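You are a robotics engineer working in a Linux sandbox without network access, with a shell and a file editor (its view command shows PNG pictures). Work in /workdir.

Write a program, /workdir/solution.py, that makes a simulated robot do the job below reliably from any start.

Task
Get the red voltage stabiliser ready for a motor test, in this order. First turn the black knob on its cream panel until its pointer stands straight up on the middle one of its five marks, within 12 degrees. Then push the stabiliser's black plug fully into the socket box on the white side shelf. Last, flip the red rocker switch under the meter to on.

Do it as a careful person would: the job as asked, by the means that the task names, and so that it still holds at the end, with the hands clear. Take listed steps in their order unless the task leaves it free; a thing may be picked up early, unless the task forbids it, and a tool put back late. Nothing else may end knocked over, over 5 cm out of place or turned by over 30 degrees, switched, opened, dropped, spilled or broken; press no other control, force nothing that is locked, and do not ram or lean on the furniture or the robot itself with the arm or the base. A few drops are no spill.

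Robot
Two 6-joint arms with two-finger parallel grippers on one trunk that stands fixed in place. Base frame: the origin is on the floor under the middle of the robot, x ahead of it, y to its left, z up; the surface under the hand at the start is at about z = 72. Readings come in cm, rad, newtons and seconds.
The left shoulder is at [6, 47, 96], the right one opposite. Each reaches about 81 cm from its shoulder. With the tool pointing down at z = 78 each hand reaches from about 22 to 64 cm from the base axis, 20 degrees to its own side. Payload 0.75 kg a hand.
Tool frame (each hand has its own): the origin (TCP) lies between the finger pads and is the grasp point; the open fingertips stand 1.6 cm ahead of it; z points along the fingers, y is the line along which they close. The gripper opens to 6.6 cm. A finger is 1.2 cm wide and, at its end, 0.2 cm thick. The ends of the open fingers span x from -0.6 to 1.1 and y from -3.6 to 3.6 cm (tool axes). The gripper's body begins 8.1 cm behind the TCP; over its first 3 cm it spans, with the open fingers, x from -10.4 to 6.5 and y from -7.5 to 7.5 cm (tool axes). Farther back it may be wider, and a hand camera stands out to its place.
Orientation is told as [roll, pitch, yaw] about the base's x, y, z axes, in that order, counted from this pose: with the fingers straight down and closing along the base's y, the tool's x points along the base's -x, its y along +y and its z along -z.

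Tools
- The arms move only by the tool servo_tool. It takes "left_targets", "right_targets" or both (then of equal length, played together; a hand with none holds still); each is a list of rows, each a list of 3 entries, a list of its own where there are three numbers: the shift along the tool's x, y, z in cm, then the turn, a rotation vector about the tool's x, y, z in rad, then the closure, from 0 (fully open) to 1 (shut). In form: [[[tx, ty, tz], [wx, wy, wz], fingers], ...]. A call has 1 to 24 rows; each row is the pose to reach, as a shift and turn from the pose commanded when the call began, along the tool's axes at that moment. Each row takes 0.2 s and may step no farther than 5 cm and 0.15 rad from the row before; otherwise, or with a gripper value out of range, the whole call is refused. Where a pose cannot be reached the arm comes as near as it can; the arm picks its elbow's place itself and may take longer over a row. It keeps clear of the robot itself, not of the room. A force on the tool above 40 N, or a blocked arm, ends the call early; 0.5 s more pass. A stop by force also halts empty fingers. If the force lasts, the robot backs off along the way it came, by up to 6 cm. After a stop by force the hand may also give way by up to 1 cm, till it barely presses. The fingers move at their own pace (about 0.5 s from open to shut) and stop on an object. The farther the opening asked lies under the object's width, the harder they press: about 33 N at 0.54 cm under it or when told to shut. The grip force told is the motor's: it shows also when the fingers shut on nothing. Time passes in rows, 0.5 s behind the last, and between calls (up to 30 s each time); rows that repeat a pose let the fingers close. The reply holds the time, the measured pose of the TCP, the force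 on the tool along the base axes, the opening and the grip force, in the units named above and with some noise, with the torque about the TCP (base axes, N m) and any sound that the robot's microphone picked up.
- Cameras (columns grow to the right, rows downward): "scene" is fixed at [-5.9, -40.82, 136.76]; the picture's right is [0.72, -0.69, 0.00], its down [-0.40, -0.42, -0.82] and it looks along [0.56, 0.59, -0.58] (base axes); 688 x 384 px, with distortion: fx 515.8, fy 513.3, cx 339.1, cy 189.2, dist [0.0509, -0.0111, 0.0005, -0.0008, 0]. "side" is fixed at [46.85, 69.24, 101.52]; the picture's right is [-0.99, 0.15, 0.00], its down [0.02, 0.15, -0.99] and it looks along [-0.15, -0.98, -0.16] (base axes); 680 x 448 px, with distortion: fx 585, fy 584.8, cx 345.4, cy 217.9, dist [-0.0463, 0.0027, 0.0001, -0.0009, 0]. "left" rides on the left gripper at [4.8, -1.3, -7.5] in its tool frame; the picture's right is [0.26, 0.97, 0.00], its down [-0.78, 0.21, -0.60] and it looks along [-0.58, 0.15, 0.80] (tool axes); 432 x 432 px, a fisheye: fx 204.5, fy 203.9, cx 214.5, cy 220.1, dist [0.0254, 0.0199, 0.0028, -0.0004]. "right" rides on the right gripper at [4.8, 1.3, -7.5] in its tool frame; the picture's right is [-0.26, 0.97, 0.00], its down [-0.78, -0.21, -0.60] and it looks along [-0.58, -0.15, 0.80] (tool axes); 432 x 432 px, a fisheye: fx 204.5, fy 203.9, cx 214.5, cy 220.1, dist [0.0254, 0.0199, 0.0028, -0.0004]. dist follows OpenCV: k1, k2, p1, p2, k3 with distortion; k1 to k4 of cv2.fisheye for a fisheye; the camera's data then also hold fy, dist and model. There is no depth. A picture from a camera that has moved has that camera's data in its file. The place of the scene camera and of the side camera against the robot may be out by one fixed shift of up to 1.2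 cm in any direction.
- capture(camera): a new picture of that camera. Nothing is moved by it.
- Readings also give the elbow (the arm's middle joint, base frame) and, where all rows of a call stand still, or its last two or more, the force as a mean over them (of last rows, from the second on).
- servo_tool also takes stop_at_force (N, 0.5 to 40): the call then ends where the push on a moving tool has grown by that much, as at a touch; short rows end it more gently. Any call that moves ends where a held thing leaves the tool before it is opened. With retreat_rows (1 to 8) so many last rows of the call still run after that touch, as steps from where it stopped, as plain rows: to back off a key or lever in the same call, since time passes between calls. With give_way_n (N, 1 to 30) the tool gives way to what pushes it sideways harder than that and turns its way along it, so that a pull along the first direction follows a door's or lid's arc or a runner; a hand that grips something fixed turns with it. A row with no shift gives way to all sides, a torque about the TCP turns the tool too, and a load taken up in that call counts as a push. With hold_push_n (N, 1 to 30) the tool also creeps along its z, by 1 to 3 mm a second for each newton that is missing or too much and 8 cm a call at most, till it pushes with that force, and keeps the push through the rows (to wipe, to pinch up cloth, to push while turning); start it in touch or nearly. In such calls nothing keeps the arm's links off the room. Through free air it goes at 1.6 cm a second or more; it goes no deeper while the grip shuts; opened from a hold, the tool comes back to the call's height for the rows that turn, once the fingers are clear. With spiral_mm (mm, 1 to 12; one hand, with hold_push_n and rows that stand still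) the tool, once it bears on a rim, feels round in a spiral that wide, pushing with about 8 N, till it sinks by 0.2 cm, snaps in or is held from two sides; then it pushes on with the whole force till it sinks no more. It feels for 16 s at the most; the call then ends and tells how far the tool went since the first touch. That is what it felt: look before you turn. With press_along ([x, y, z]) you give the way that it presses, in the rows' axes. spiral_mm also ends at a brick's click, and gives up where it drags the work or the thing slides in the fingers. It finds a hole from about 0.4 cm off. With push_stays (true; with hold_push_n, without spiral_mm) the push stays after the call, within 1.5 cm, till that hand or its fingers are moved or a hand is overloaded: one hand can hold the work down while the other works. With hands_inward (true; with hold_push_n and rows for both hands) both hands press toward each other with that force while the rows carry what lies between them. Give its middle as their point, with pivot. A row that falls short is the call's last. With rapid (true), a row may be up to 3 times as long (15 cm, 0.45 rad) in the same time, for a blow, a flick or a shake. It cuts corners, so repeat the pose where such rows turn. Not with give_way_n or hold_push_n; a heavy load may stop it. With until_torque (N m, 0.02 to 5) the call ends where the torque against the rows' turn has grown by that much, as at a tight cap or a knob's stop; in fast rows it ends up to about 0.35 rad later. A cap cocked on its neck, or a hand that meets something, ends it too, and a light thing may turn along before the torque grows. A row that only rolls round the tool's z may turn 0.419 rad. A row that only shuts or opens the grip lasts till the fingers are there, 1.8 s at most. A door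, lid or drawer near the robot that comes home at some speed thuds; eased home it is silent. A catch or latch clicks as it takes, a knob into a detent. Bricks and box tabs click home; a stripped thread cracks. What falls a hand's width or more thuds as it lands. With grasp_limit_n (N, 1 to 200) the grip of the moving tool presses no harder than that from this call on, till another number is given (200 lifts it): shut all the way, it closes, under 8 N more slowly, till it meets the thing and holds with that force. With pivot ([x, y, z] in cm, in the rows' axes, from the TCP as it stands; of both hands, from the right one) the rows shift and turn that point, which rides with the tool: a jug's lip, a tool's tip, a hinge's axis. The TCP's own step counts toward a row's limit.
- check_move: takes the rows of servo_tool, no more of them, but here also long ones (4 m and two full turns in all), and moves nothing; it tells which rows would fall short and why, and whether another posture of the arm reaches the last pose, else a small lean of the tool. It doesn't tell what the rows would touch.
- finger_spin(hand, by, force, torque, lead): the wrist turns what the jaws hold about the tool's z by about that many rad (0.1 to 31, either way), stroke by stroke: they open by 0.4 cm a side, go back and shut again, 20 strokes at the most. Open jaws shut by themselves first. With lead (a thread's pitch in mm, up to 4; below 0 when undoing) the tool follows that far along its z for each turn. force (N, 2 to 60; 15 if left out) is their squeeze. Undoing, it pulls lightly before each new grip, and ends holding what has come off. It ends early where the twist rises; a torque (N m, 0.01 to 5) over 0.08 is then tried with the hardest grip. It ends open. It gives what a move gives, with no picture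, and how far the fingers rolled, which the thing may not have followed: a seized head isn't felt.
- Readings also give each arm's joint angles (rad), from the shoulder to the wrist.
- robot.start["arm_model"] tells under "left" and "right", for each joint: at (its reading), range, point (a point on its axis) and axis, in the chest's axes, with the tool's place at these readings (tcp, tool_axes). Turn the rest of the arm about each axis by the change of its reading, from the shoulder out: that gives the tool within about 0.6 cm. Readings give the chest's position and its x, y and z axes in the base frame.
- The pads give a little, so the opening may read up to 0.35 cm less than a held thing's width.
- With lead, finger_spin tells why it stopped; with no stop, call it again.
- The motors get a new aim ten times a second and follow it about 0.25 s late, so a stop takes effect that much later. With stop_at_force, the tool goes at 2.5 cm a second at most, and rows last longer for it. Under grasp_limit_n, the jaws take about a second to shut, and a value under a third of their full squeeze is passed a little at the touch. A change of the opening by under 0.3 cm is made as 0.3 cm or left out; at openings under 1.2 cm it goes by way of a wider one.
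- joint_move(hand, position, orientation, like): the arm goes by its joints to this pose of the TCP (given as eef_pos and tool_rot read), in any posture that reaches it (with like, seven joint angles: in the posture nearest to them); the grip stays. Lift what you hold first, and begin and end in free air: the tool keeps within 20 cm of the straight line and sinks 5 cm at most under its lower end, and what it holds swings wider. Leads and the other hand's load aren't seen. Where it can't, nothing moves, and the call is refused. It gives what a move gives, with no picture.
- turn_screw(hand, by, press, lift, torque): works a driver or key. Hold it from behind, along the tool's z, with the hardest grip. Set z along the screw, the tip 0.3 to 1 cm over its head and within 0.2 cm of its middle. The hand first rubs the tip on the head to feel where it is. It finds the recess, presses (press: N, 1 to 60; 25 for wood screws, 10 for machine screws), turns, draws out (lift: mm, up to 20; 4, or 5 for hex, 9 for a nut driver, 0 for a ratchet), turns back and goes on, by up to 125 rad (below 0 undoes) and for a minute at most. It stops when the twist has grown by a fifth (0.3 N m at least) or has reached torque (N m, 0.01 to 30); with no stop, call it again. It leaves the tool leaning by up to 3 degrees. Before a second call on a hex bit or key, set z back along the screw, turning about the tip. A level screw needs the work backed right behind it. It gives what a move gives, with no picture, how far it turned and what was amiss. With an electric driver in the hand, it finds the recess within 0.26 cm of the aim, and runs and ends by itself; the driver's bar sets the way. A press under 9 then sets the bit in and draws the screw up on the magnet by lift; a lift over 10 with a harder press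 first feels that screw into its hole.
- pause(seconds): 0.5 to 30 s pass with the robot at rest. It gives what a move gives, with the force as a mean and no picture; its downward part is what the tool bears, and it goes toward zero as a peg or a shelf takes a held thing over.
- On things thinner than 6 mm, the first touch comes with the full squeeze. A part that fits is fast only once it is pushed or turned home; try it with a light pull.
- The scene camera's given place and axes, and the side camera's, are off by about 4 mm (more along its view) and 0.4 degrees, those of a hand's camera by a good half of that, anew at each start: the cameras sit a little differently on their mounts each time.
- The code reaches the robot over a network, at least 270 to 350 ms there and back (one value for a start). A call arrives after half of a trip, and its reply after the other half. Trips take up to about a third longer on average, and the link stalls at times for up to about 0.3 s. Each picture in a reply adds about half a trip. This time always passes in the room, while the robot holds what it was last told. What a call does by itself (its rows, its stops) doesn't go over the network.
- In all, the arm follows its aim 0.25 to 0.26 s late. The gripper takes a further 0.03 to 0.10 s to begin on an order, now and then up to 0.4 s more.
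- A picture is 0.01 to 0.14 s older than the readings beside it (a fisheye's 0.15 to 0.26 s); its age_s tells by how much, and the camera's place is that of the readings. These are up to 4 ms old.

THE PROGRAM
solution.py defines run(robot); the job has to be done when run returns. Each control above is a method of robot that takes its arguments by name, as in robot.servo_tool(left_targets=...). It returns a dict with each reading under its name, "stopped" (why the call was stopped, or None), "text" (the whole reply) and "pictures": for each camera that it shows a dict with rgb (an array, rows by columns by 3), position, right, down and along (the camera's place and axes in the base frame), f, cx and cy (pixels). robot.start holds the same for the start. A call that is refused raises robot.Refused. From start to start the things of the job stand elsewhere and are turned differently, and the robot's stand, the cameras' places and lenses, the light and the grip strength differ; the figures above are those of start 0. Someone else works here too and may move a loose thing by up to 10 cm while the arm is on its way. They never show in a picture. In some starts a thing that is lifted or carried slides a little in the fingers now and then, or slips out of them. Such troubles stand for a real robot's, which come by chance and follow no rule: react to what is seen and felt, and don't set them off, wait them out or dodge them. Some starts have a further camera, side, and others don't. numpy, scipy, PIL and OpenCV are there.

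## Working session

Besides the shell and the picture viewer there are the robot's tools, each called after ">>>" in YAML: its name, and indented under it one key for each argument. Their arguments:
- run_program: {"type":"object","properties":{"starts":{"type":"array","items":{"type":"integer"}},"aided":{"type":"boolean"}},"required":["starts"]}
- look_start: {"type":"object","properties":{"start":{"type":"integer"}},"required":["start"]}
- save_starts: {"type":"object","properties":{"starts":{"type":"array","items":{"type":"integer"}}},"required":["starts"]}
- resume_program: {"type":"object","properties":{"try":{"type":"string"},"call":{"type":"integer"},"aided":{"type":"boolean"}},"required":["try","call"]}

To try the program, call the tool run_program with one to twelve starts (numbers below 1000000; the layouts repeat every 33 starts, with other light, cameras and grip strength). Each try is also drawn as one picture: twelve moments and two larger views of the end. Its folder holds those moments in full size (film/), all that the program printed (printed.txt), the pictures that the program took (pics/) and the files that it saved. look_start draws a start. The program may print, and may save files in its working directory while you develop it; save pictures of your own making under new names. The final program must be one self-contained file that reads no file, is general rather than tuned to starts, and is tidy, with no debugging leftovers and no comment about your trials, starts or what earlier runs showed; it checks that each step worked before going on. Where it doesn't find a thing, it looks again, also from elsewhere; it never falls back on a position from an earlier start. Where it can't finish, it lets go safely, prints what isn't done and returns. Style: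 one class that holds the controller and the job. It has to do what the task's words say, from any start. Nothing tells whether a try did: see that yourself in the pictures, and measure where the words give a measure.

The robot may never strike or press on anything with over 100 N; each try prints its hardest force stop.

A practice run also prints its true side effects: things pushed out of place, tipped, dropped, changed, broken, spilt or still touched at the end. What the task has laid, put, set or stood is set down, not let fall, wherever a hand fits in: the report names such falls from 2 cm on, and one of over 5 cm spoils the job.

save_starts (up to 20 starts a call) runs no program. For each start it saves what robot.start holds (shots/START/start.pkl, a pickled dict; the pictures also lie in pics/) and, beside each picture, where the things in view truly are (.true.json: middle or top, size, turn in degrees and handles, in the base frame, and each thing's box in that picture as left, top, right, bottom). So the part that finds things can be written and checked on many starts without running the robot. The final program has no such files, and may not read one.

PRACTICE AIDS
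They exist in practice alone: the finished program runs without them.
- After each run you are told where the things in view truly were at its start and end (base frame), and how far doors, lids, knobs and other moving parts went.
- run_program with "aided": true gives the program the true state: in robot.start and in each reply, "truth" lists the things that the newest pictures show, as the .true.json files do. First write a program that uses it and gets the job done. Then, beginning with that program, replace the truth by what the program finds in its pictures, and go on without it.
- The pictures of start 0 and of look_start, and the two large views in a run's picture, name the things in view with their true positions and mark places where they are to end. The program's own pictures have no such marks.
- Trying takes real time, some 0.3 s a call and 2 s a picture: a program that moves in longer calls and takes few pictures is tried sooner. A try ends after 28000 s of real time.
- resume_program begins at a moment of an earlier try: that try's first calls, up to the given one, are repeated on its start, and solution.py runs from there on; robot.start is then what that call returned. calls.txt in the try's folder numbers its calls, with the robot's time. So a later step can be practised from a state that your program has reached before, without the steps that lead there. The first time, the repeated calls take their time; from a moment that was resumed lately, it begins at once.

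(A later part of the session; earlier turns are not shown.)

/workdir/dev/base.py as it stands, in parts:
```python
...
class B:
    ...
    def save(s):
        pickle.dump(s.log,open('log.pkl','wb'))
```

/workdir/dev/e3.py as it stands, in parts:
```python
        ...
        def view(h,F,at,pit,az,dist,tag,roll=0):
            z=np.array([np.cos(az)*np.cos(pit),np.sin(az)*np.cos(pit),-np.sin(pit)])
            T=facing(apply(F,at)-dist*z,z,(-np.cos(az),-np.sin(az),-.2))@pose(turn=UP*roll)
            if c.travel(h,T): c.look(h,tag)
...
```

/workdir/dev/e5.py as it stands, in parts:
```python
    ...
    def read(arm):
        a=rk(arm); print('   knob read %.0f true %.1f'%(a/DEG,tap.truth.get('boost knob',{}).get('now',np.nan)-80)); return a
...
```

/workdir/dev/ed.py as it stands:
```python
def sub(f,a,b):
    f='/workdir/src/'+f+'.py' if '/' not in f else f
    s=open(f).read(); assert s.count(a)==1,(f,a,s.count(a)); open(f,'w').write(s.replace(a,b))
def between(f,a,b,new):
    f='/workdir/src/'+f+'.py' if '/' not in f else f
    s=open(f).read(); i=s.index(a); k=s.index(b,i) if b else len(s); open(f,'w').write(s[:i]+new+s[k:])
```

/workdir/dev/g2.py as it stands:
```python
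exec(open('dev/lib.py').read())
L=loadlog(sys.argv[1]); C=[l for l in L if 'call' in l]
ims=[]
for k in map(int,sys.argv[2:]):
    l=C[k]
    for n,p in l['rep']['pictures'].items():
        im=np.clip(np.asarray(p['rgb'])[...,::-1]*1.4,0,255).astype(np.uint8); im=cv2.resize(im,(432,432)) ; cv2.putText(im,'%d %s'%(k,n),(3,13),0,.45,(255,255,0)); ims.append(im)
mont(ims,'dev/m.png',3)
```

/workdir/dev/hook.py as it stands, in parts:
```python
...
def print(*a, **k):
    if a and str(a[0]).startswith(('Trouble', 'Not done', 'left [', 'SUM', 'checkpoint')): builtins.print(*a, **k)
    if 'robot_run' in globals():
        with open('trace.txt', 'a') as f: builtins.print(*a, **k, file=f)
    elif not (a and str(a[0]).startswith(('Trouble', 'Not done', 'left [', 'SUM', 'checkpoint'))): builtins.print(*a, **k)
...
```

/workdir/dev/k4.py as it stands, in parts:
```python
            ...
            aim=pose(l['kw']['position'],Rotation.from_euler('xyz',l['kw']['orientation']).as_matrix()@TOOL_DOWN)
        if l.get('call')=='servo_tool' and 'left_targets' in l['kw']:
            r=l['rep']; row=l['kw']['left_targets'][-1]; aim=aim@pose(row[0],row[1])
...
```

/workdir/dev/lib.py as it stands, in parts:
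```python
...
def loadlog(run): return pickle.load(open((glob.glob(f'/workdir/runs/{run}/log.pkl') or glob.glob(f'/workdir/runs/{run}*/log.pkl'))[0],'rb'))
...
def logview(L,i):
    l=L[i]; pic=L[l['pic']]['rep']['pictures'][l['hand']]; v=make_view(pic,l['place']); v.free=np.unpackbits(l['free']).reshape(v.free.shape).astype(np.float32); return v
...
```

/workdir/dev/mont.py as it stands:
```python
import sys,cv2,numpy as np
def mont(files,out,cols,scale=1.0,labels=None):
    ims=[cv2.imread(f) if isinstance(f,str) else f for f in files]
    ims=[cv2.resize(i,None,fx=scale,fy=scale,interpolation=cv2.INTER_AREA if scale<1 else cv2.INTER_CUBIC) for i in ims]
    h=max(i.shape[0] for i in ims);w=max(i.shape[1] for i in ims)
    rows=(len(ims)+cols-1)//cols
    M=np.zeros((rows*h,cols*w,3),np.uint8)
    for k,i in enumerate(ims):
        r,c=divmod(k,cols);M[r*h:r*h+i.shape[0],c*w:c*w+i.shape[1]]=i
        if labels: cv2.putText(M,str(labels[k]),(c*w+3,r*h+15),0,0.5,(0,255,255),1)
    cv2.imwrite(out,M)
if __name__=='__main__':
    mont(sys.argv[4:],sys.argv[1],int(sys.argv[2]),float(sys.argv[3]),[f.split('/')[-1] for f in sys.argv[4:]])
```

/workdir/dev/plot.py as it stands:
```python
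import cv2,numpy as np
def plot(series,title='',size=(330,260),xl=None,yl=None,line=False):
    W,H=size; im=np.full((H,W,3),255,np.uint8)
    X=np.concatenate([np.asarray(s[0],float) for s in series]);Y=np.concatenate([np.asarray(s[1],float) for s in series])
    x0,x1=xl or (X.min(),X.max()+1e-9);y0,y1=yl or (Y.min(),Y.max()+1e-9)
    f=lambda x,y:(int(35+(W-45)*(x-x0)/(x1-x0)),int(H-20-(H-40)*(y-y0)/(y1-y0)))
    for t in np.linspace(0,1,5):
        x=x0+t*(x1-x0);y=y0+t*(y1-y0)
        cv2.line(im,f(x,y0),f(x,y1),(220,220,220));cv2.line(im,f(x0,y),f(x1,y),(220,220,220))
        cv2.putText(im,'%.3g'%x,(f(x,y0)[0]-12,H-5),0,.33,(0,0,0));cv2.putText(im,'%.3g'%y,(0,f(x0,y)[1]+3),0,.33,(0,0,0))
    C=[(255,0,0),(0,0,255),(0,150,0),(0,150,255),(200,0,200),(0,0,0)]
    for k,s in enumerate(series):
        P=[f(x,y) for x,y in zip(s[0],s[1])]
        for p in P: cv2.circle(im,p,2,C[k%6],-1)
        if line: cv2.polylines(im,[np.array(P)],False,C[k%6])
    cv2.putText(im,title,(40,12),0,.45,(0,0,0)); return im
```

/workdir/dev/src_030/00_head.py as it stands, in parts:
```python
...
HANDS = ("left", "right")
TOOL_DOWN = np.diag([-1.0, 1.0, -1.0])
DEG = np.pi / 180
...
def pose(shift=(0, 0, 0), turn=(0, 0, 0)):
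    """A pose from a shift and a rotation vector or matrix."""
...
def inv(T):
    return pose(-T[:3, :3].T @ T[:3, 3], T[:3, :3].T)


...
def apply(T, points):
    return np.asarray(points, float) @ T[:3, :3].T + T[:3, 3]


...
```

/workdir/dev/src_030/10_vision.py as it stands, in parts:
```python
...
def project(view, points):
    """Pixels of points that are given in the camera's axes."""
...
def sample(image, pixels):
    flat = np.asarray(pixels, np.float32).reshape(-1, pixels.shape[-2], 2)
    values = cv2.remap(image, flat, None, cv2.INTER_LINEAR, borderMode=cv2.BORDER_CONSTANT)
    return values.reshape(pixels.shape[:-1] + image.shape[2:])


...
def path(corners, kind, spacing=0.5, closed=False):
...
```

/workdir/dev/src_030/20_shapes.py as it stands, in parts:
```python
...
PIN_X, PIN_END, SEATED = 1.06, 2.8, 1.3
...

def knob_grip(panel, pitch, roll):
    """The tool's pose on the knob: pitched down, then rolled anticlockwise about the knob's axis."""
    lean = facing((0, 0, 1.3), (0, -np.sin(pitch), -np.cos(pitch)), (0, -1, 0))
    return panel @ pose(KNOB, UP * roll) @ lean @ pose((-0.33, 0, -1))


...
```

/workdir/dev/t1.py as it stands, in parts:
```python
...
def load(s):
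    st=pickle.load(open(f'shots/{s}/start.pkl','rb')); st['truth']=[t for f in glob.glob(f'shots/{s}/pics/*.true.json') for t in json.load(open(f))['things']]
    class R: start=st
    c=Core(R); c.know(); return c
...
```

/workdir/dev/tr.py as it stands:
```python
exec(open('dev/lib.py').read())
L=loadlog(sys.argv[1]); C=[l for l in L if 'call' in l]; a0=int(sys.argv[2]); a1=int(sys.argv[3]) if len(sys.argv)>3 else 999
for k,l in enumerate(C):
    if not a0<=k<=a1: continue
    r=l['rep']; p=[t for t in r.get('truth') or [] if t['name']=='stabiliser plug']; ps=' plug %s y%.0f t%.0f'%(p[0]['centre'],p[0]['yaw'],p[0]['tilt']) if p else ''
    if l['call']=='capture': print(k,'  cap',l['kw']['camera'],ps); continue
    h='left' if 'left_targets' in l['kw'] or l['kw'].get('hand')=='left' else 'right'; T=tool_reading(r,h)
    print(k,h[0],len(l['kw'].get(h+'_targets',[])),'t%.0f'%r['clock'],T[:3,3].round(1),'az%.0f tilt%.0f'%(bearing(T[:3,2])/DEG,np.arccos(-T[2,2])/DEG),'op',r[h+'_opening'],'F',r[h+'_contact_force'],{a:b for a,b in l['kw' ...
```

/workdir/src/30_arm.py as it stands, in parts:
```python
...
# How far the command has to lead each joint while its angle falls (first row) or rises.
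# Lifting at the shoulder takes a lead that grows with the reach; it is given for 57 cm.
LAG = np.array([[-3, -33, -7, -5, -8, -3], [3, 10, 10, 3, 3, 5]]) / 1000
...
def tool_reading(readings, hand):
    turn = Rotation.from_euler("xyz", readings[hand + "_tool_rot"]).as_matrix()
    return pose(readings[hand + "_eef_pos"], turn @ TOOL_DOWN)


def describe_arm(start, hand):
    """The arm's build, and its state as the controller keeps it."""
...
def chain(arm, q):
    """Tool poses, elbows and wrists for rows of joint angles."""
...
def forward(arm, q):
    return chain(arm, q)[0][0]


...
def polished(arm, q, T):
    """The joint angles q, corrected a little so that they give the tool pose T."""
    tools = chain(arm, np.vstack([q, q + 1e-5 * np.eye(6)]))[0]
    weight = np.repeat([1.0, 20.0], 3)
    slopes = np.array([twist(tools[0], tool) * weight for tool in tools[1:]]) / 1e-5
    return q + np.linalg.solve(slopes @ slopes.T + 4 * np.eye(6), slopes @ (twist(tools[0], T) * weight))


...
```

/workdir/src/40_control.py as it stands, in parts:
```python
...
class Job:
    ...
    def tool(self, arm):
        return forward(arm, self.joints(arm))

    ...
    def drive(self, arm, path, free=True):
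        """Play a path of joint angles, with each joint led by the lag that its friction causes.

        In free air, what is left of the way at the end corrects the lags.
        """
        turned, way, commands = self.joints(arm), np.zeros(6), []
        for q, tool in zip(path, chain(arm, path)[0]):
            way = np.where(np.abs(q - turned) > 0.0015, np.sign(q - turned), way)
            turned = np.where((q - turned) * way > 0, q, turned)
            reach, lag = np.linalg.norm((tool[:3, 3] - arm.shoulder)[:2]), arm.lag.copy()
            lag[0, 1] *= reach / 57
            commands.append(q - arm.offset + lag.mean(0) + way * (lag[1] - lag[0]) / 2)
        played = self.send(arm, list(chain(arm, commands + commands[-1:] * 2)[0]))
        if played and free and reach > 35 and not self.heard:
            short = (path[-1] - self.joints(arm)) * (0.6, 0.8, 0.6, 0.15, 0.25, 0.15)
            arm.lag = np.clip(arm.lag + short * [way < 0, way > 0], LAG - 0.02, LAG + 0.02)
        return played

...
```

View /workdir/runs/033_start116/film.png

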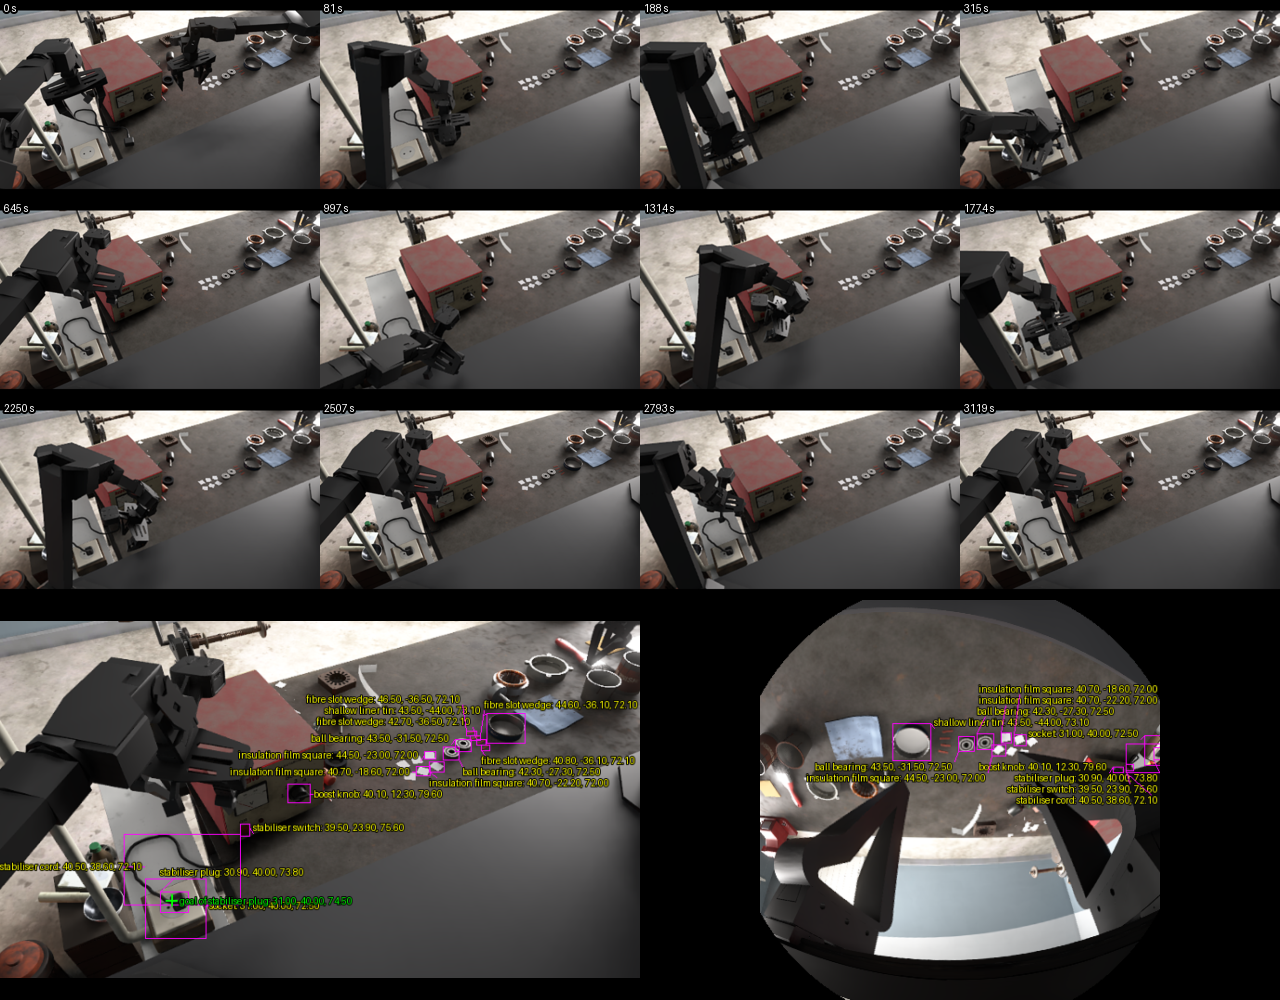

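```bash
cd /workdir; cat > dev/g5.py <<'E'
exec(open('dev/lib.py').read())
for d in sorted(glob.glob('runs/0[2-9][0-9]_start*')):
    name=os.path.basename(d)
    if not any(name.startswith(p) for p in sys.argv[1:]): continue
    try: L=loadlog(name)
    except: continue
    C=[l for l in L if 'call' in l and l['call']!='capture']; S=L[-1]['socket']; arm=describe_arm(L[0]['rep'],'left'); arm.offset=L[-1]['offset'][0]
    ks=[k for k,l in enumerate(C) if 'heard: snap' in l['rep']['text']]
    if not ks: continue
    k=ks[0]
    while C[k]['rep']['left_opening']<4: k+=1
    def T(k):
        r=C[k]['rep']; return inv(S)@forward(arm,polished(arm,np.delete(r['left_joint angles'],2)*arm.sign,tool_reading(r,'left'))+arm.offset)
    a,b,c=T(k-1),T(k),T(k+1)
    print(name[:3],name[9:].ljust(4),'lay',int(name[9:])%33,'tilt %.0f'%(np.arccos(-a[2,2])/DEG),'at',a[:3,3],'open shift',b[:3,3]-a[:3,3],'op',C[k]['rep']['left_opening'],'back',c[:3,3]-b[:3,3])
E
python dev/g5.py 022 023 027 029 030 033
```

```text
022 17   lay 17 tilt 29 at [-0.04 -0.17  2.08] open shift [-0.06  0.06 -0.01] op 6.59 back [0.01 2.08 3.32]
022 29   lay 29 tilt 39 at [ 0.   -0.05  2.19] open shift [-0.06 -0.06  0.02] op 6.6 back [0.23 2.49 3.22]
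022 3    lay 3 tilt 41 at [-0.05 -0.68  2.03] open shift [-0.04  0.03  0.  ] op 6.57 back [-0.15  2.6   3.27]
023 42   lay 9 tilt 39 at [0.02 0.25 2.42] open shift [ 0.05 -0.13  0.19] op 6.59 back [0.2  2.12 4.63]
023 43   lay 10 tilt 39 at [0.05 0.12 2.37] open shift [-0.03 -0.03  0.06] op 6.58 back [0.01 2.47 2.95]
023 44   lay 11 tilt 39 at [0.07 0.15 2.5 ] open shift [-0.11 -0.12  0.07] op 6.6 back [0.06 2.4  3.44]
023 45   lay 12 tilt 43 at [-0.01 -0.06  2.44] open shift [ 0.1  -0.08  0.07] op 6.59 back [0.07 2.44 3.1 ]
023 47   lay 14 tilt 45 at [-0.01  0.47  2.7 ] open shift [ 0.17 -0.16  0.67] op 6.59 back [0.23 2.63 4.63]
023 49   lay 16 tilt 35 at [-0.01  0.14  2.55] open shift [0.12 0.02 0.03] op 6.57 back [0.22 2.32 3.37]
023 51   lay 18 tilt 38 at [0.04 0.   2.29] open shift [ 0.11  0.05 -0.  ] op 6.59 back [-0.03  2.4   3.25]
023 52   lay 19 tilt 40 at [ 0.03 -0.03  2.28] open shift [ 0.04  0.02 -0.02] op 6.6 back [0.34 2.77 2.18]
023 53   lay 20 tilt 42 at [0.01 0.32 2.38] open shift [-0.01 -0.07  0.07] op 6.59 back [0.1  2.63 3.05]
023 54   lay 21 tilt 38 at [-0.03  0.29  2.33] open shift [ 0.01 -0.04  0.06] op 6.6 back [0.33 2.39 3.17]
027 19   lay 19 tilt 39 at [-0.02  0.08  2.24] open shift [ 0.02 -0.04  0.04] op 6.58 back [0.09 2.29 3.11]
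027 2    lay 2 tilt 44 at [-0.05  0.28  2.37] open shift [-0.    0.    0.02] op 6.59 back [0.14 2.87 2.64]
027 23   lay 23 tilt 35 at [-0.01  0.14  2.42] open shift [-0.04  0.    0.02] op 6.58 back [-0.03  2.4   3.1 ]
027 31   lay 31 tilt 36 at [ 0.01 -0.09  2.34] open shift [-0.18  0.07 -0.04] op 6.57 back [0.21 2.58 3.03]
029 88   lay 22 tilt 41 at [0.02 0.07 2.38] open shift [0.02 0.03 0.  ] op 6.59 back [0.15 2.54 3.05]
029 90   lay 24 tilt 38 at [-0.03  0.14  2.42] open shift [-0.04 -0.01  0.01] op 6.59 back [-0.07  2.76  2.44]
029 91   lay 25 tilt 45 at [-0.05  0.03  2.49] open shift [ 0.2  -0.05  0.05] op 6.58 back [0.27 2.79 2.91]
029 92   lay 26 tilt 36 at [0.02 0.22 2.49] open shift [-0.01  0.01 -0.01] op 6.58 back [-0.06  2.48  3.17]
029 93   lay 27 tilt 36 at [ 0.06 -0.23  2.23] open shift [ 0.07 -0.15  0.14] op 6.59 back [0.34 2.2  3.6 ]
029 94   lay 28 tilt 37 at [-0.04  0.05  2.38] open shift [ 0.03 -0.03  0.03] op 6.59 back [0.07 2.43 3.1 ]
029 96   lay 30 tilt 31 at [-0.04  0.17  2.4 ] open shift [-0.01 -0.1   0.08] op 6.59 back [0.   2.05 3.58]
029 97   lay 31 tilt 36 at [ 0.02 -0.36  2.31] open shift [-0.21  0.03 -0.03] op 6.58 back [0.25 2.55 2.93]
029 98   lay 32 tilt 36 at [ 0.08 -0.05  2.25] open shift [ 0.18 -0.12  0.12] op 6.59 back [0.1  2.39 3.08]
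030 100  lay 1 tilt 36 at [0.02 0.07 2.46] open shift [0.05 0.03 0.  ] op 6.58 back [-0.12  2.44  3.31]
030 101  lay 2 tilt 38 at [-0.03  0.12  2.2 ] open shift [-0.03 -0.04  0.04] op 6.57 back [-0.06  2.48  3.16]
030 105  lay 6 tilt 42 at [-0.01 -0.05  2.61] open shift [-0.    0.    0.02] op 6.59 back [-0.19  2.79  2.72]
030 114  lay 15 tilt 36 at [0.05 0.07 2.42] open shift [ 0.09  0.07 -0.04] op 6.6 back [-0.07  2.42  3.17]
030 116  lay 17 tilt 25 at [-0.16 -0.31  1.99] open shift [-0.14  0.12 -0.03] op 6.56 back [-0.07  1.94  3.69]
030 122  lay 23 tilt 40 at [-0.08 -0.07  2.48] open shift [ 0.13 -0.14  0.13] op 6.59 back [0.08 2.47 3.16]
030 128  lay 29 tilt 41 at [-0.01 -0.02  2.44] open shift [ 0.01 -0.06  0.07] op 6.59 back [0.08 2.8  2.8 ]
030 129  lay 30 tilt 33 at [-0.04  0.17  2.49] open shift [-0.07 -0.05  0.07] op 6.59 back [-0.16  2.26  3.46]
033 102  lay 3 tilt 47 at [-0.    0.02  2.32] open shift [ 0.01 -0.04  0.05] op 6.59 back [0.18 2.72 3.43]
033 116  lay 17 tilt 32 at [-0.04 -0.15  2.07] open shift [-1.39  0.11  0.02] op 6.22 back [0.22 2.41 3.05]
033 2    lay 2 tilt 34 at [-0.   -0.08  2.57] open shift [-0.02 -0.02  0.02] op 6.59 back [0.1  2.25 3.21]
033 45   lay 12 tilt 36 at [-0.11  0.24  2.49] open shift [ 0.02 -0.01  0.  ] op 6.59 back [0.19 2.15 3.38]
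033 54   lay 21 tilt 31 at [-0.07  0.32  3.12] open shift [-0.02  0.03 -0.01] op 6.6 back [0.05 2.24 3.07]
033 57   lay 24 tilt 40 at [-0.12  0.19  2.47] open shift [-0.01  0.08 -0.05] op 6.59 back [-0.25  2.33  3.25]
```

```bash
cd /workdir; python dev/g2.py 033_start116 71 87 94 95 101; ls runs/033_start116/film; python - <<'E'
exec(open('/workdir/dev/lib.py').read())
L=loadlog('033_start116'); C=[l for l in L if 'call' in l]
for k in (86,88,89,90,91): print(k,C[k]['rep']['text'][:900].replace('\n',' | '),'\n', C[k]['kw'].get('left_targets')[-1])
E
```

```text
00_0s.png
01_81s.png
02_188s.png
03_315s.png
04_645s.png
05_997s.png
06_1314s.png
07_1774s.png
08_2250s.png
09_2507s.png
10_2793s.png
11_3119s.png
86 clock: 196.1 | left_eef_pos: [31.15, 38.95, 75.27] | left_tool_rot: [0.016, -0.536, -0.065] | left_contact_force: [-12.5, 4.8, 24.7] | left_mean force: [-11.25, 3.64, 23.5] | left_ft_torque: [0.18, 0.62, 0.07] | left_opening: 3.3 | left_grasp_force: 33.2 | left_joint angles: [0.476, 0.333, 0.0, 2.761, 0.482, -0.494, -0.072] | left_elbow: [19.7, 39.88, 122.41] | right_eef_pos: [26.99, -38.27, 104.05] | right_tool_rot: [0.016, -0.281, 0.396] | right_contact_force: [-0.2, 0.8, -0.3] | right_mean force: [0.11, -0.01, 0.25] | right_ft_torque: [0.01, -0.02, -0.01] | right_opening: 6.6 | right_grasp_force: 0.0 | right_joint angles: [0.374, -0.628, 0.0, 2.217, 0.024, 1.272, -0.03] | right_elbow: [-5.91, -51.72, 123.8] | left joints allow a turn about the tool's z of: [2.094, -2.269] | chest position: [-0.03, -0.02, 96.01] | chest axes: [[1.0, 0.0, 0.0003], [0.0, 1.0, 0.0002], [-0.0003, -0.0002, 1.0]] | heard: snap 
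 [[0.5271827408878735, -0.12327985712397549, 1.0210945389005062], [-0.005457867635036574, 0.013683350336398382, -0.004992158727243335], 1.0]
88 clock: 198.2 | left_eef_pos: [31.15, 38.95, 75.27] | left_tool_rot: [0.016, -0.538, -0.066] | left_contact_force: [-1.6, -4.2, 10.4] | left_mean force: [-3.25, -3.62, 11.99] | left_ft_torque: [0.6, 0.57, 0.46] | left_opening: 3.26 | left_grasp_force: 33.0 | left_joint angles: [0.475, 0.333, 0.0, 2.763, 0.473, -0.496, -0.066] | left_elbow: [19.7, 39.88, 122.41] | right_eef_pos: [26.99, -38.27, 104.05] | right_tool_rot: [0.016, -0.281, 0.396] | right_contact_force: [-0.8, -0.1, -0.3] | right_mean force: [0.4, 0.15, -0.15] | right_ft_torque: [-0.02, 0.04, -0.01] | right_opening: 6.6 | right_grasp_force: 0.0 | right_joint angles: [0.374, -0.628, 0.0, 2.217, 0.024, 1.272, -0.03] | right_elbow: [-5.91, -51.72, 123.8] | left joints allow a turn about the tool's z of: [2.094, -2.269] | chest position: [-0.02, -0.01, 96.01] | chest axes: [[1.0, 0.0, 0.0002], [0.0, 1.0, 0.0002], [-0.0002, -0.0002, 1.0]] 
 [[0.0006508840090759804, 0.12875522942563578, -0.3471716945486989], [0.0010374049501842852, -0.00630559767050298, 0.005901010737810682], 1.0]
89 clock: 203.6 | left_eef_pos: [30.97, 37.6, 75.29] | left_tool_rot: [0.002, -0.534, -0.112] | left_contact_force: [-9.0, -20.5, -2.1] | left_mean force: [-9.6, -19.85, -1.97] | left_ft_torque: [-0.39, -0.18, 0.0] | left_opening: 6.22 | left_grasp_force: 0.1 | left_joint angles: [0.508, 0.332, 0.0, 2.756, 0.44, -0.483, -0.051] | left_elbow: [19.42, 39.5, 122.4] | right_eef_pos: [26.99, -38.27, 104.05] | right_tool_rot: [0.016, -0.281, 0.396] | right_contact_force: [0.7, 0.4, -0.2] | right_mean force: [0.15, 0.1, -0.05] | right_ft_torque: [0.0, 0.02, -0.01] | right_opening: 6.6 | right_grasp_force: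 0.1 | right_joint angles: [0.374, -0.628, 0.0, 2.217, 0.024, 1.272, -0.03] | right_elbow: [-5.91, -51.72, 123.8] | left joints allow a turn about the tool's z of: [2.094, -2.269] | chest position: [-0.02, -0.05, 96.01] | chest axes: [[1.0, 0.0, 0.0002], [0.0, 1.0, 0.0006], [-0.0002, -0.0006, 1.0]] 
 [[0.0, 0.0, 0.0], [0.0, 0.0, 0.0], 0.0]
90 clock: 206.0 | left_eef_pos: [28.64, 37.9, 78.39] | left_tool_rot: [0.012, -0.525, -0.118] | left_contact_force: [8.7, -4.2, -11.2] | left_mean force: [8.32, -4.74, -11.43] | left_ft_torque: [0.06, -0.34, 0.01] | left_opening: 6.6 | left_grasp_force: 0.1 | left_joint angles: [0.572, 0.115, 0.0, 2.836, 0.7, -0.367, -0.267] | left_elbow: [13.9, 41.9, 125.1] | right_eef_pos: [26.99, -38.27, 104.05] | right_tool_rot: [0.016, -0.281, 0.396] | right_contact_force: [0.4, -0.6, 0.4] | right_mean force: [0.1, 0.16, -0.22] | right_ft_torque: [0.03, 0.01, -0.03] | right_opening: 6.6 | right_grasp_force: 0.0 | right_joint angles: [0.374, -0.628, 0.0, 2.217, 0.024, 1.272, -0.03] | right_elbow: [-5.91, -51.72, 123.8] | left joints allow a turn about the tool's z of: [0.698, -1.047] | chest position: [0.0, 0.0, 96.01] | chest axes: [[1.0, 0.0, 0.0], [0.0, 1.0, 0.0], [0.0, 0.0, 1.0]] | heard: pop 
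 [[0.3406297441292523, -1.191478065077618, -4.2643331740143395], [0.03872665557235093, 0.0024052919028561817, 0.04522734967688985], 0.0]
91 clock: 207.5 | left_eef_pos: [28.77, 35.41, 79.06] | left_tool_rot: [-0.062, -0.487, -0.147] | left_contact_force: [-2.5, -0.7, -7.6] | left_mean force: [-2.96, -0.24, -7.11] | left_ft_torque: [0.0, -0.37, 0.2] | left_opening: 6.6 | left_grasp_force: 0.1 | left_joint angles: [0.579, 0.07, 0.0, 2.789, 0.642, -0.234, -0.244] | left_elbow: [12.69, 42.6, 125.51] | right_eef_pos: [26.99, -38.27, 104.05] | right_tool_rot: [0.016, -0.281, 0.396] | right_contact_force: [-0.4, 1.1, 0.2] | right_mean force: [0.35, -0.01, -0.19] | right_ft_torque: [0.02, 0.01, -0.05] | right_opening: 6.6 | right_grasp_force: 0.1 | right_joint angles: [0.374, -0.628, 0.0, 2.217, 0.024, 1.272, -0.03] | right_elbow: [-5.91, -51.72, 123.8] | left joints allow a turn about the tool's z of: [2.443, -2.269] | chest position: [0.0, 0.0, 96.01] | chest axes: [[1.0, 0.0, 0.0], [0.0, 1.0, 0.0], [0.0, 0.0, 1.0]] 
 [[-1.4872005567593973, -2.9097836083202253, -0.3217005292667494], [0.09625275109008716, 0.02132326685889275, 0.021793688189912713], 0.0]
```

View /workdir/dev/m.png

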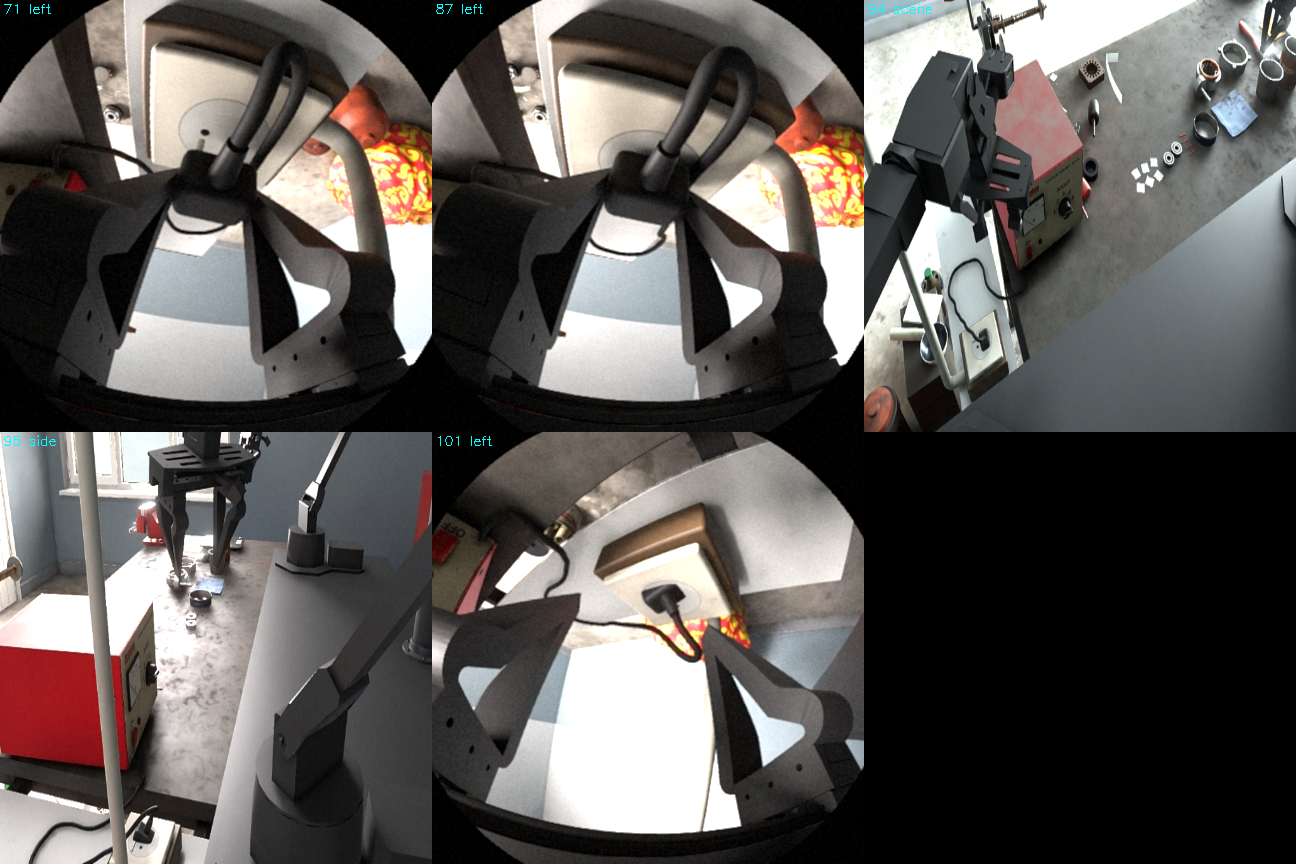

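```bash
cd /workdir; sed -n 36,46p runs/033_start116/trace.txt | cut -c1-150; grep -A5 "^> take_plug left call" runs/030_start116/trace.txt runs/029_start97/trace.txt runs/030_start102/trace.txt -h | cut -c1-150 | head -24; python dev/tr.py 033_start116 44 58; cat > dev/g6.py <<'E'
exec(open('dev/lib.py').read())
for d in sorted(glob.glob('runs/0[2-9][0-9]_start*')):
    name=os.path.basename(d)
    if not any(name.startswith(p) for p in sys.argv[1:]): continue
    try: L=loadlog(name)
    except: continue
    end=L[-1]; mount=end['mount'][0]
    for i,l in enumerate(L):
        if l.get('fit')=='plug_shape' and l['spread'][0]==0.15:
            def d(T):
                g=inv(T)@l['place']@inv(mount); s=np.sign(g[1,2]); p=apply(g,(0.33,0,0.7)); return 'y%+.2f z%.2f t%.0f'%(p[1]*s,p[2],np.arccos(-g[2,2])/DEG)
            print(name[:3],name[9:].ljust(4),'believed',d(l['guess']),'seen',d(l['T']),'q%.2f'%l['q']); break
E
python dev/g6.py 029 030 033
```

```text
> take_plug left call 44
   fit#72 plug q=0.70 moved [ 0.35 -0.13  0.2 ] [-1.  -1.5 -0.4]
   fit#80 plug q=0.66 moved [-0.03 -0.05  0.02] [-0.4 -0.3 -0.7]
   fit#90 plug q=0.68 moved [-0.06 -0.2   0.07] [-1.   0.   0.1]
   fit#91 plug q=0.68 moved [-0.05 -0.2   0.07] [-1.1 -0.   0.1]
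   fit#98 plug q=0.72 moved [-0.08  0.14 -0.06] [ 1.1 -0.4 -1.5]
   fit#99 socket q=0.83 moved [-0.1   0.   -0.02] [ 0.1  0.1 -0.2]
   fit#102 plug q=0.74 moved [-0.07 -0.02  0.01] [-0.2 -0.4 -1.6]
   fit#103 socket q=0.82 moved [-0.01 -0.05 -0.01] [ 0.3  0.  -0.3]
   est [ 0.04 -0.11  3.49] [-0.3  0.1 -0.7] true [ 0.12 -0.    3.55] yaw -1.0 tilt 2 F [-5.7, 5.8, 7.8] [] q [-0.68 -0.39  0.24]
> push_plug left call 71
> take_plug left call 100
   fit#146 plug q=0.60 moved [-0.01  0.25 -0.37] [ 1.5 -2.9 -1.3]
   fit#154 plug q=0.62 moved [-0.03 -0.27  0.23] [-2.7 -0.2  4.1]
   fit#164 plug q=0.56 moved [-0.19 -0.23  0.11] [-1.8  1.2 -4.2]
   fit#165 plug q=0.58 moved [-0.13  0.91 -0.07] [-23.1   2.8   0.3]
   fit#173 plug q=0.66 moved [-0.2   0.19 -0.16] [ 3.5  0.6 -3. ]
--
> take_plug left call 40
   fit#60 plug q=0.72 moved [ 0.01 -0.02 -0.04] [-2.  -1.4 -0.4]
   fit#63 plug q=0.71 moved [ 0.2  -0.29 -0.18] [-0.9  1.3  0.5]
   fit#68 plug q=0.83 moved [0.03 0.39 0.31] [4.8 0.4 0.2]
   fit#72 plug q=0.83 moved [-0.01 -0.02 -0.1 ] [-4.1 -0.2  0.3]
   fit#73 socket q=0.76 moved [0.06 0.02 0.03] [-0.3  0.  -0.4]
--
> take_plug left call 67
   fit#98 plug q=0.72 moved [-0.    0.01  0.14] [-1.6  0.4 -1.5]
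   fit#101 plug q=0.69 moved [ 0.06  0.01 -0.01] [-0.1 -1.4  1.8]
   fit#106 plug q=0.75 moved [-0.03  0.18  0.06] [0.9 0.5 1.1]
   fit#110 plug q=0.90 moved [ 0.    0.04 -0.03] [3.7 0.1 0.5]
   fit#111 socket q=0.80 moved [0.09 0.1  0.06] [ 0.  -0.1  0.1]
44   cap left  plug [26.8, 26.2, 74.0] y88 t3
45 l 14 t136 [28.4 26.6 79.6] az174 tilt34 op 6.6 F [-11.6, 8.2, 3.2]   
46   cap left  plug [26.8, 26.2, 74.0] y88 t3
47 l 6 t139 [26.8 27.  77.6] az172 tilt33 op 6.6 F [5.7, -2.2, 3.0]   
48 l 3 t140 [26.8 26.9 77.5] az171 tilt33 op 6.6 F [-2.2, 2.4, -5.3]   
49 l 3 t142 [26.9 26.9 77.6] az172 tilt33 op 6.6 F [-5.1, 3.5, -2.1]   
50 l 3 t143 [27.  26.8 77.4] az172 tilt32 op 6.6 F [7.6, -4.7, -5.9]   
51 l 3 t145 [26.6 27.  77.4] az172 tilt33 op 6.6 F [10.7, -7.1, -7.1]   
52 l 3 t146 [26.8 26.9 77.4] az172 tilt33 op 6.6 F [-0.3, 0.8, -7.3]   
53   cap left  plug [26.8, 26.2, 74.0] y88 t3
54 l 5 t149 [25.8 26.9 75.7] az171 tilt33 op 6.6 F [4.5, -2.3, 4.2]   
55 l 3 t151 [25.8 26.9 75.7] az171 tilt33 op 6.6 F [1.7, -2.9, -5.7]   
56 l 3 t152 [25.8 26.9 75.7] az171 tilt33 op 6.6 F [1.1, 0.1, -5.7]   
57 l 3 t153 [25.8 26.9 75.7] az171 tilt33 op 6.6 F [0.5, 0.0, -5.2]   
58 l 3 t155 [25.8 26.9 75.7] az171 tilt33 op 6.6 F [1.1, -0.4, -4.9]   
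029 88   believed y+0.11 z0.43 t39 seen y+0.05 z0.35 t39 q0.82
029 90   believed y+0.01 z0.43 t39 seen y-0.01 z0.37 t41 q0.74
029 91   believed y+0.12 z0.40 t39 seen y+0.07 z0.45 t39 q0.82
029 92   believed y+0.12 z0.37 t35 seen y+0.18 z0.41 t35 q0.69
029 93   believed y-0.03 z0.38 t39 seen y+0.23 z0.39 t35 q0.71
029 94   believed y+0.05 z0.39 t35 seen y+0.08 z0.33 t35 q0.87
029 96   believed y-0.04 z0.35 t35 seen y-0.10 z0.38 t31 q0.69
029 97   believed y+0.20 z0.49 t35 seen y+0.57 z0.22 t40 q0.83
029 98   believed y+0.01 z0.55 t35 seen y+0.12 z0.34 t34 q0.64
030 100  believed y+0.00 z0.37 t35 seen y+0.05 z0.38 t35 q0.72
030 101  believed y+0.10 z0.18 t35 seen y+0.09 z0.22 t37 q0.93
030 102  believed y+0.20 z0.39 t39 seen y+0.38 z0.33 t40 q0.75
030 105  believed y+0.16 z0.56 t39 seen y+0.23 z0.54 t43 q0.71
030 114  believed y+0.01 z0.38 t35 seen y+0.01 z0.36 t35 q0.91
030 116  believed y+0.18 z0.13 t31 seen y+0.42 z0.03 t33 q0.56
030 122  believed y-0.03 z0.49 t39 seen y+0.12 z0.53 t40 q0.72
030 128  believed y+0.17 z0.44 t39 seen y+0.07 z0.51 t37 q0.68
030 129  believed y-0.05 z0.40 t35 seen y-0.09 z0.49 t35 q0.69
030 131  believed y+0.03 z0.35 t31 seen y+0.22 z0.16 t31 q0.75
033 102  believed y+0.12 z0.40 t43 seen y+0.33 z0.30 t43 q0.71
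033 116  believed y+0.14 z0.10 t31 seen y+0.34 z0.04 t32 q0.68
033 2    believed y+0.26 z0.46 t31 seen y+0.30 z0.44 t34 q0.91
033 45   believed y+0.14 z0.54 t35 seen y+0.15 z0.55 t36 q0.72
033 54   believed y+0.12 z0.46 t39 seen y+0.05 z0.41 t39 q0.86
033 57   believed y+0.02 z0.54 t39 seen y-0.07 z0.45 t39 q0.68
```

```bash
cd /workdir; cat > dev/g7.py <<'E'
exec(open('dev/lib.py').read())
L=loadlog(sys.argv[1]); C=[l for l in L if 'call' in l]; arm=describe_arm(C[0]['rep'],'left'); aim=tool_reading(C[0]['rep'],'left'); qp=None
for k,l in enumerate(C[:int(sys.argv[3])+1]):
    r=l['rep']
    if 'left_targets' in l['kw']:
        row=l['kw']['left_targets'][-1]; aim=aim@pose(row[0],row[1])
        if r['stopped']: aim=tool_reading(r,'left')
    elif l['call']=='joint_move' and l['kw']['hand']=='left': aim=pose(l['kw']['position'],Rotation.from_euler('xyz',l['kw']['orientation']).as_matrix()@TOOL_DOWN)
    else: continue
    q=polished(arm,np.delete(r['left_joint angles'],2)*arm.sign,tool_reading(r,'left')); c=polished(arm,polished(arm,q,aim),aim)
    if k>=int(sys.argv[2]): print(k,'R%.0f'%np.linalg.norm((aim[:3,3]-arm.shoulder)[:2]),'lead',((c-q)*1000).round(0),'moved',((q-qp)*1000).round(0))
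    qp=q
E
python dev/g7.py 033_start116 45 86
```

```text
45 R31 lead [-3. -7. -8. -3.  4.  5.] moved [-305.  273. -519.  590.  440.  355.]
47 R29 lead [-5. -4.  1. -1.  2. -4.] moved [-26.  17.  65.   6. -91. -11.]
48 R30 lead [ -3. -30. -12.  -2.   0.  -0.] moved [-4.  1. -1. -0. -1.  2.]
49 R30 lead [  2. -28. -11.  -3.   1.  -0.] moved [ 0. -2. -0.  0. -2.  2.]
50 R30 lead [ -1. -30.  -2.   1.   9.  -2.] moved [  0.   0.   2.  -3. -10.   3.]
51 R29 lead [ -0. -34.   3.  -3.   1.  -0.] moved [-0. -1. 11.  0. -2.  2.]
52 R30 lead [ -0. -34. -11.  -2.   1.   1.] moved [-0. -1. -2. -0. -2.  1.]
54 R28 lead [-6. -7.  9. -4. -5. -0.] moved [-19.  38.  20.  -9. -49.  -4.]
55 R29 lead [ -4. -29.  -0.  -1.   0.  -1.] moved [ 0.  1.  0. -1. -1.  3.]
56 R29 lead [ -6. -29.   1.  -2.  -1.  -2.] moved [-0. -0. -0. -0.  0.  4.]
57 R29 lead [ -2. -28.   0.  -3.   0.   2.] moved [-0. -1.  1.  0. -2. -1.]
58 R29 lead [ -3. -28.   2.  -3.  -2.   1.] moved [-0. -0. -0.  1.  1.  0.]
59 R29 lead [ -3. -28.   2.  -2.  -2.   2.] moved [-0. -0. -1.  0.  1. -0.]
60 R29 lead [ -3. -27.   2.  -5.  -2.   3.] moved [-0. -1. -0.  2.  0. -1.]
61 R28 lead [ -1. -37.   4.   1.  10.  -5.] moved [ -1. -60.  12.  11.  64. -22.]
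63 R31 lead [ -0. -21.   2. -17.  -6.   6.] moved [   63.  -526.   598.  -929. -1004. -1147.]
64 R26 lead [  0. -20.   4. -18.  -9.   2.] moved [  18. -165.  179. -294. -313. -356.]
65 R27 lead [  1.   1.  -4.  18. -12. -23.] moved [  85.  262.   -5.  765. -165. -927.]
66 R26 lead [ -5.   6.   9.   1. -16. -13.] moved [   7.   56.    5.  122.  -43. -122.]
67 R27 lead [-7. -5. -7. -5. -5. -0.] moved [ 4. -2. -4.  3.  4.  2.]
69 R27 lead [ -7.  -2.  -9. -27.  -4.  13.] moved [-26.  42. -11. -42. -17.  -6.]
72 R26 lead [ -3.  -7.   2. -19.   7.  17.] moved [ -3.  54.  -1.  72. -52. -90.]
74 R27 lead [ -3.  -4.  -9. -18.   3.  11.] moved [  2.  57.  -3.  63. -42. -64.]
76 R26 lead [  3. -22.   9.   3.   1.   1.] moved [-1.  1.  3. -5. -2.  1.]
78 R27 lead [  1. -20.   0.  -0.  -2.  -4.] moved [-2. -1.  0. -2.  1.  6.]
80 R27 lead [  2. -21.  -1.  -9.   3.   6.] moved [ 0.  1.  1.  7. -4. -5.]
82 R27 lead [  2. -20.   0.  -2.  -1.   1.] moved [ 1. -1.  0.  0.  0.  0.]
84 R27 lead [  2. -20.   0.  -3.  -1.   2.] moved [ 1. -0.  0.  1. -0. -0.]
86 R27 lead [ -3.   9. -11.  -4.   3.  -4.] moved [  0.  33.  -8.  21. -28. -30.]
```

```bash
cd /workdir; cat > dev/g8.py <<'E'
exec(open('dev/lib.py').read())
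rows=[]
for d in sorted(glob.glob('runs/0[23][0-9]_start*')):
    name=os.path.basename(d)
    if name[:3] not in('022','023','027','029','030','033'): continue
    try: L=loadlog(name)
    except: continue
    C=[l for l in L if 'call' in l]
    for h in HANDS:
        arm=describe_arm(C[0]['rep'],h); aim=tool_reading(C[0]['rep'],h); qp=None
        for k,l in enumerate(C[:260]):
            r=l['rep']; prev=aim
            if h+'_targets' in l['kw']:
                T=l['kw'][h+'_targets']; aim=prev@pose(T[-1][0],T[-1][1]); before=prev@pose(*T[-4][:2]) if len(T)>3 else None
                if r['stopped'] or 'out of reach' in r['text']: aim=tool_reading(r,h); continue
            elif l['call']=='joint_move' and l['kw']['hand']==h: aim=pose(l['kw']['position'],Rotation.from_euler('xyz',l['kw']['orientation']).as_matrix()@TOOL_DOWN); continue
            else: continue
            if before is None or r[h+'_opening']<6: continue
            q=polished(arm,np.delete(r[h+'_joint angles'],2)*arm.sign,tool_reading(r,h)); c=polished(arm,polished(arm,q,aim),aim); b=polished(arm,polished(arm,polished(arm,c,before),before),before)
            t,e,w=chain(arm,q); u=np.array([np.cos(q[0]),np.sin(q[0]),0])
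            rows.append([int(name[9:]),(t[0,:3,3]-arm.shoulder)@u,(e[0]-arm.shoulder)@u,(w[0]-arm.shoulder)@u,*((c-b)[1:3]*1000),*((c-q)[1:3]*1000)])
R=np.array(rows); np.save('dev/g8.npy',R)
for j,nm in((0,'shoulder'),(1,'elbow')):
  for sg in(-1,1):
    m=R[:,4+j]*sg>12; A=R[m]; y=A[:,6+j]
    print(nm,sg,m.sum(),[('%d'%lo,'%.0f+-%.0f'%(np.median(y[k]),y[k].std()),k.sum()) for lo in range(5,60,8) for k in [(A[:,3]>=lo)&(A[:,3]<lo+8)] if k.sum()>3])
    for cols in([1],[3],[2,3],[1,2,3]):
        X=np.c_[np.ones(len(A)),A[:,cols]]; w=np.linalg.lstsq(X,y,rcond=None)[0]; print('   ',cols,w,'sd %.1f'%(y-X@w).std())
E
python dev/g8.py
```

```text
shoulder -1 404 [('13', '-4+-10', np.int64(229)), ('21', '-29+-8', np.int64(10)), ('29', '-32+-8', np.int64(15)), ('37', '-26+-9', np.int64(64)), ('45', '-34+-11', np.int64(81))]
    [1] [14.12 -0.88] sd 9.9
    [3] [12.5  -1.07] sd 10.0
    [2, 3] [-16.5   -0.89   0.01] sd 9.5
    [1, 2, 3] [-13.02  -0.35  -0.81   0.33] sd 9.4
shoulder 1 665 [('5', '9+-9', np.int64(9)), ('13', '3+-7', np.int64(33)), ('21', '0+-6', np.int64(27)), ('29', '-0+-4', np.int64(37)), ('37', '4+-8', np.int64(88)), ('45', '9+-8', np.int64(359)), ('53', '7+-7', np.int64(112))]
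    [1] [1.6  0.07] sd 7.8
    [3] [0.65 0.1 ] sd 7.8
    [2, 3] [-6.54 -0.71  0.6 ] sd 7.5
    [1, 2, 3] [-6.67  0.02 -0.72  0.59] sd 7.5
elbow -1 493 [('13', '-11+-4', np.int64(18)), ('21', '-12+-2', np.int64(10)), ('29', '-12+-4', np.int64(16)), ('37', '-10+-5', np.int64(85)), ('45', '-10+-6', np.int64(271)), ('53', '-6+-9', np.int64(93))]
    [1] [-7.97 -0.02] sd 6.9
    [3] [-16.64   0.16] sd 6.8
    [2, 3] [-18.68  -0.16   0.28] sd 6.8
    [1, 2, 3] [-15.13  -0.32  -0.08   0.52] sd 6.5
elbow 1 532 [('5', '3+-4', np.int64(12)), ('13', '1+-6', np.int64(229)), ('21', '5+-3', np.int64(8)), ('29', '4+-4', np.int64(21)), ('37', '4+-5', np.int64(73)), ('45', '6+-6', np.int64(169)), ('53', '11+-9', np.int64(20))]
    [1] [-2.78  0.16] sd 6.4
    [3] [-4.16  0.23] sd 6.0
    [2, 3] [-3.29  0.03  0.19] sd 6.0
    [1, 2, 3] [ 0.43 -0.24  0.1   0.35] sd 5.8
```

```bash
cd /workdir; python - <<'E'
exec(open('dev/ed.py').read())
sub('30_arm','''# Lifting at the shoulder takes a lead that grows with the reach; it is given for 57 cm.''','''# Lifting at the shoulder takes a lead that grows with the load; it is given for an elbow 19 cm ahead.''')
sub('40_control','''        for q, tool in zip(path, chain(arm, path)[0]):
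''','''        for q in path:
''')
sub('40_control','''            reach, lag = np.linalg.norm((tool[:3, 3] - arm.shoulder)[:2]), arm.lag.copy()
            lag[0, 1] *= reach / 57
''','''            load, lag = max(arm.links[0] * np.sin(q[1] + arm.crook) + 18, 5) / 37, arm.lag.copy()
            lag[0, 1] *= load
''')
sub('40_control','''reach > 35 and''','''load > 0.6 and''')
E
python - <<'E'
import numpy as np
R=np.load('/workdir/dev/g8.npy')
m=R[:,4]<-12; A=R[m]
for lo in range(-20,30,5):
    k=(A[:,2]>=lo)&(A[:,2]<lo+5)
    if k.sum()>2: print(lo,k.sum(),np.median(A[k,6]).round(),A[k,6].std().round(),'model',round(-33*max(lo+2.5+18,5)/37),'tool reach',A[k,1].mean().round())
E
```

```text
-15 220 -4.0 9.0 model -5 tool reach 23.0
-10 3 -20.0 4.0 model -9 tool reach 25.0
5 12 -21.0 5.0 model -23 tool reach 34.0
10 13 -32.0 6.0 model -27 tool reach 41.0
15 50 -24.0 8.0 model -32 tool reach 51.0
20 70 -35.0 10.0 model -36 tool reach 58.0
25 32 -34.0 11.0 model -41 tool reach 58.0
```

```bash
cd /workdir; python - <<'E'
exec(open('dev/ed.py').read())
sub('20_shapes','''def knob_grip(''','''def covered(view, socket):
    """The share of the socket's face, where the plug will sit, that something dark lies on."""
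    face = np.array([(x, y, 0) for x in np.arange(-8, 9) * 0.2 for y in np.arange(-6, 7) * 0.2
                     if np.hypot(abs(x) - PIN_X, y) > 0.45])
    pixels = project(view, apply(inv(view.place) @ socket, face))
    light = sample(view.light, pixels)[sample(view.free, pixels) > 0.99]
    return np.mean(light < 0.6 * np.percentile(light, 80)) if len(light) else 0


def knob_grip(''')
E
cat > dev/g9.py <<'E'
exec(open('dev/lib.py').read())
for d in sorted(glob.glob('runs/0[2-9][0-9]_start*')):
    name=os.path.basename(d); s=int(name.split('start')[1])
    try: L=loadlog(name)
    except Exception as e: continue
    ids=[i for i,l in enumerate(L) if l.get('fit')=='socket_shape' and L[i-1].get('fit')=='plug_shape']
    if not ids: continue
    side=np.sign((inv(L[ids[0]-1]['T'])@L[ids[0]]['place'])[1,2])
    if side<0: print(name,s%33,['%.2f'%covered(logview(L,i),L[i]['T']) for i in ids[:6]])
E
python dev/g9.py
```

```text
020_start1 1 ['0.24', '0.20']
020_start3 3 ['0.00', '0.00']
021_start15 15 ['0.00', '0.00']
021_start2 2 ['0.00', '0.00']
021_start23 23 ['0.20', '0.09']
021_start4 4 ['0.00', '0.00']
022_start3 3 ['0.00', '0.00', '0.00', '0.00']
023_start43 10 ['0.00', '0.00']
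023_start44 11 ['0.00', '0.00']
023_start51 18 ['0.00', '0.00']
023_start53 20 ['0.00', '0.00']
023_start54 21 ['0.00', '0.00', '0.00', '0.00']
024_start54 21 ['0.00', '0.00', '0.00', '0.00', '0.00']
025_start55 22 ['0.00', '0.00', '0.00', '0.00']
026_start60 27 ['0.00', '0.00']
026_start61 28 ['0.32', '0.31']
027_start2 2 ['0.00', '0.00']
027_start23 23 ['0.14', '0.16']
027_start31 31 ['0.12', '0.16']
028_start22 22 ['0.00', '0.00']
028_start27 27 ['0.00', '0.00', '0.00', '0.00', '0.00', '0.00']
029_start88 22 ['0.00', '0.00']
029_start93 27 ['0.00', '0.00']
029_start94 28 ['0.00', '0.00']
029_start96 30 ['0.18', '0.16']
029_start97 31 ['0.09', '0.12']
029_start98 32 ['0.00', '0.00']
030_start101 2 ['0.00', '0.00']
030_start102 3 ['0.00', '0.00', '0.00', '0.00', '0.00', '0.00']
030_start114 15 ['0.00', '0.00']
030_start131 32 ['0.20', '0.20', '0.00', '0.25', '0.21', '0.20']
033_start102 3 ['0.00', '0.00']
033_start2 2 ['0.00', '0.00']
033_start54 21 ['0.00', '0.00']
```

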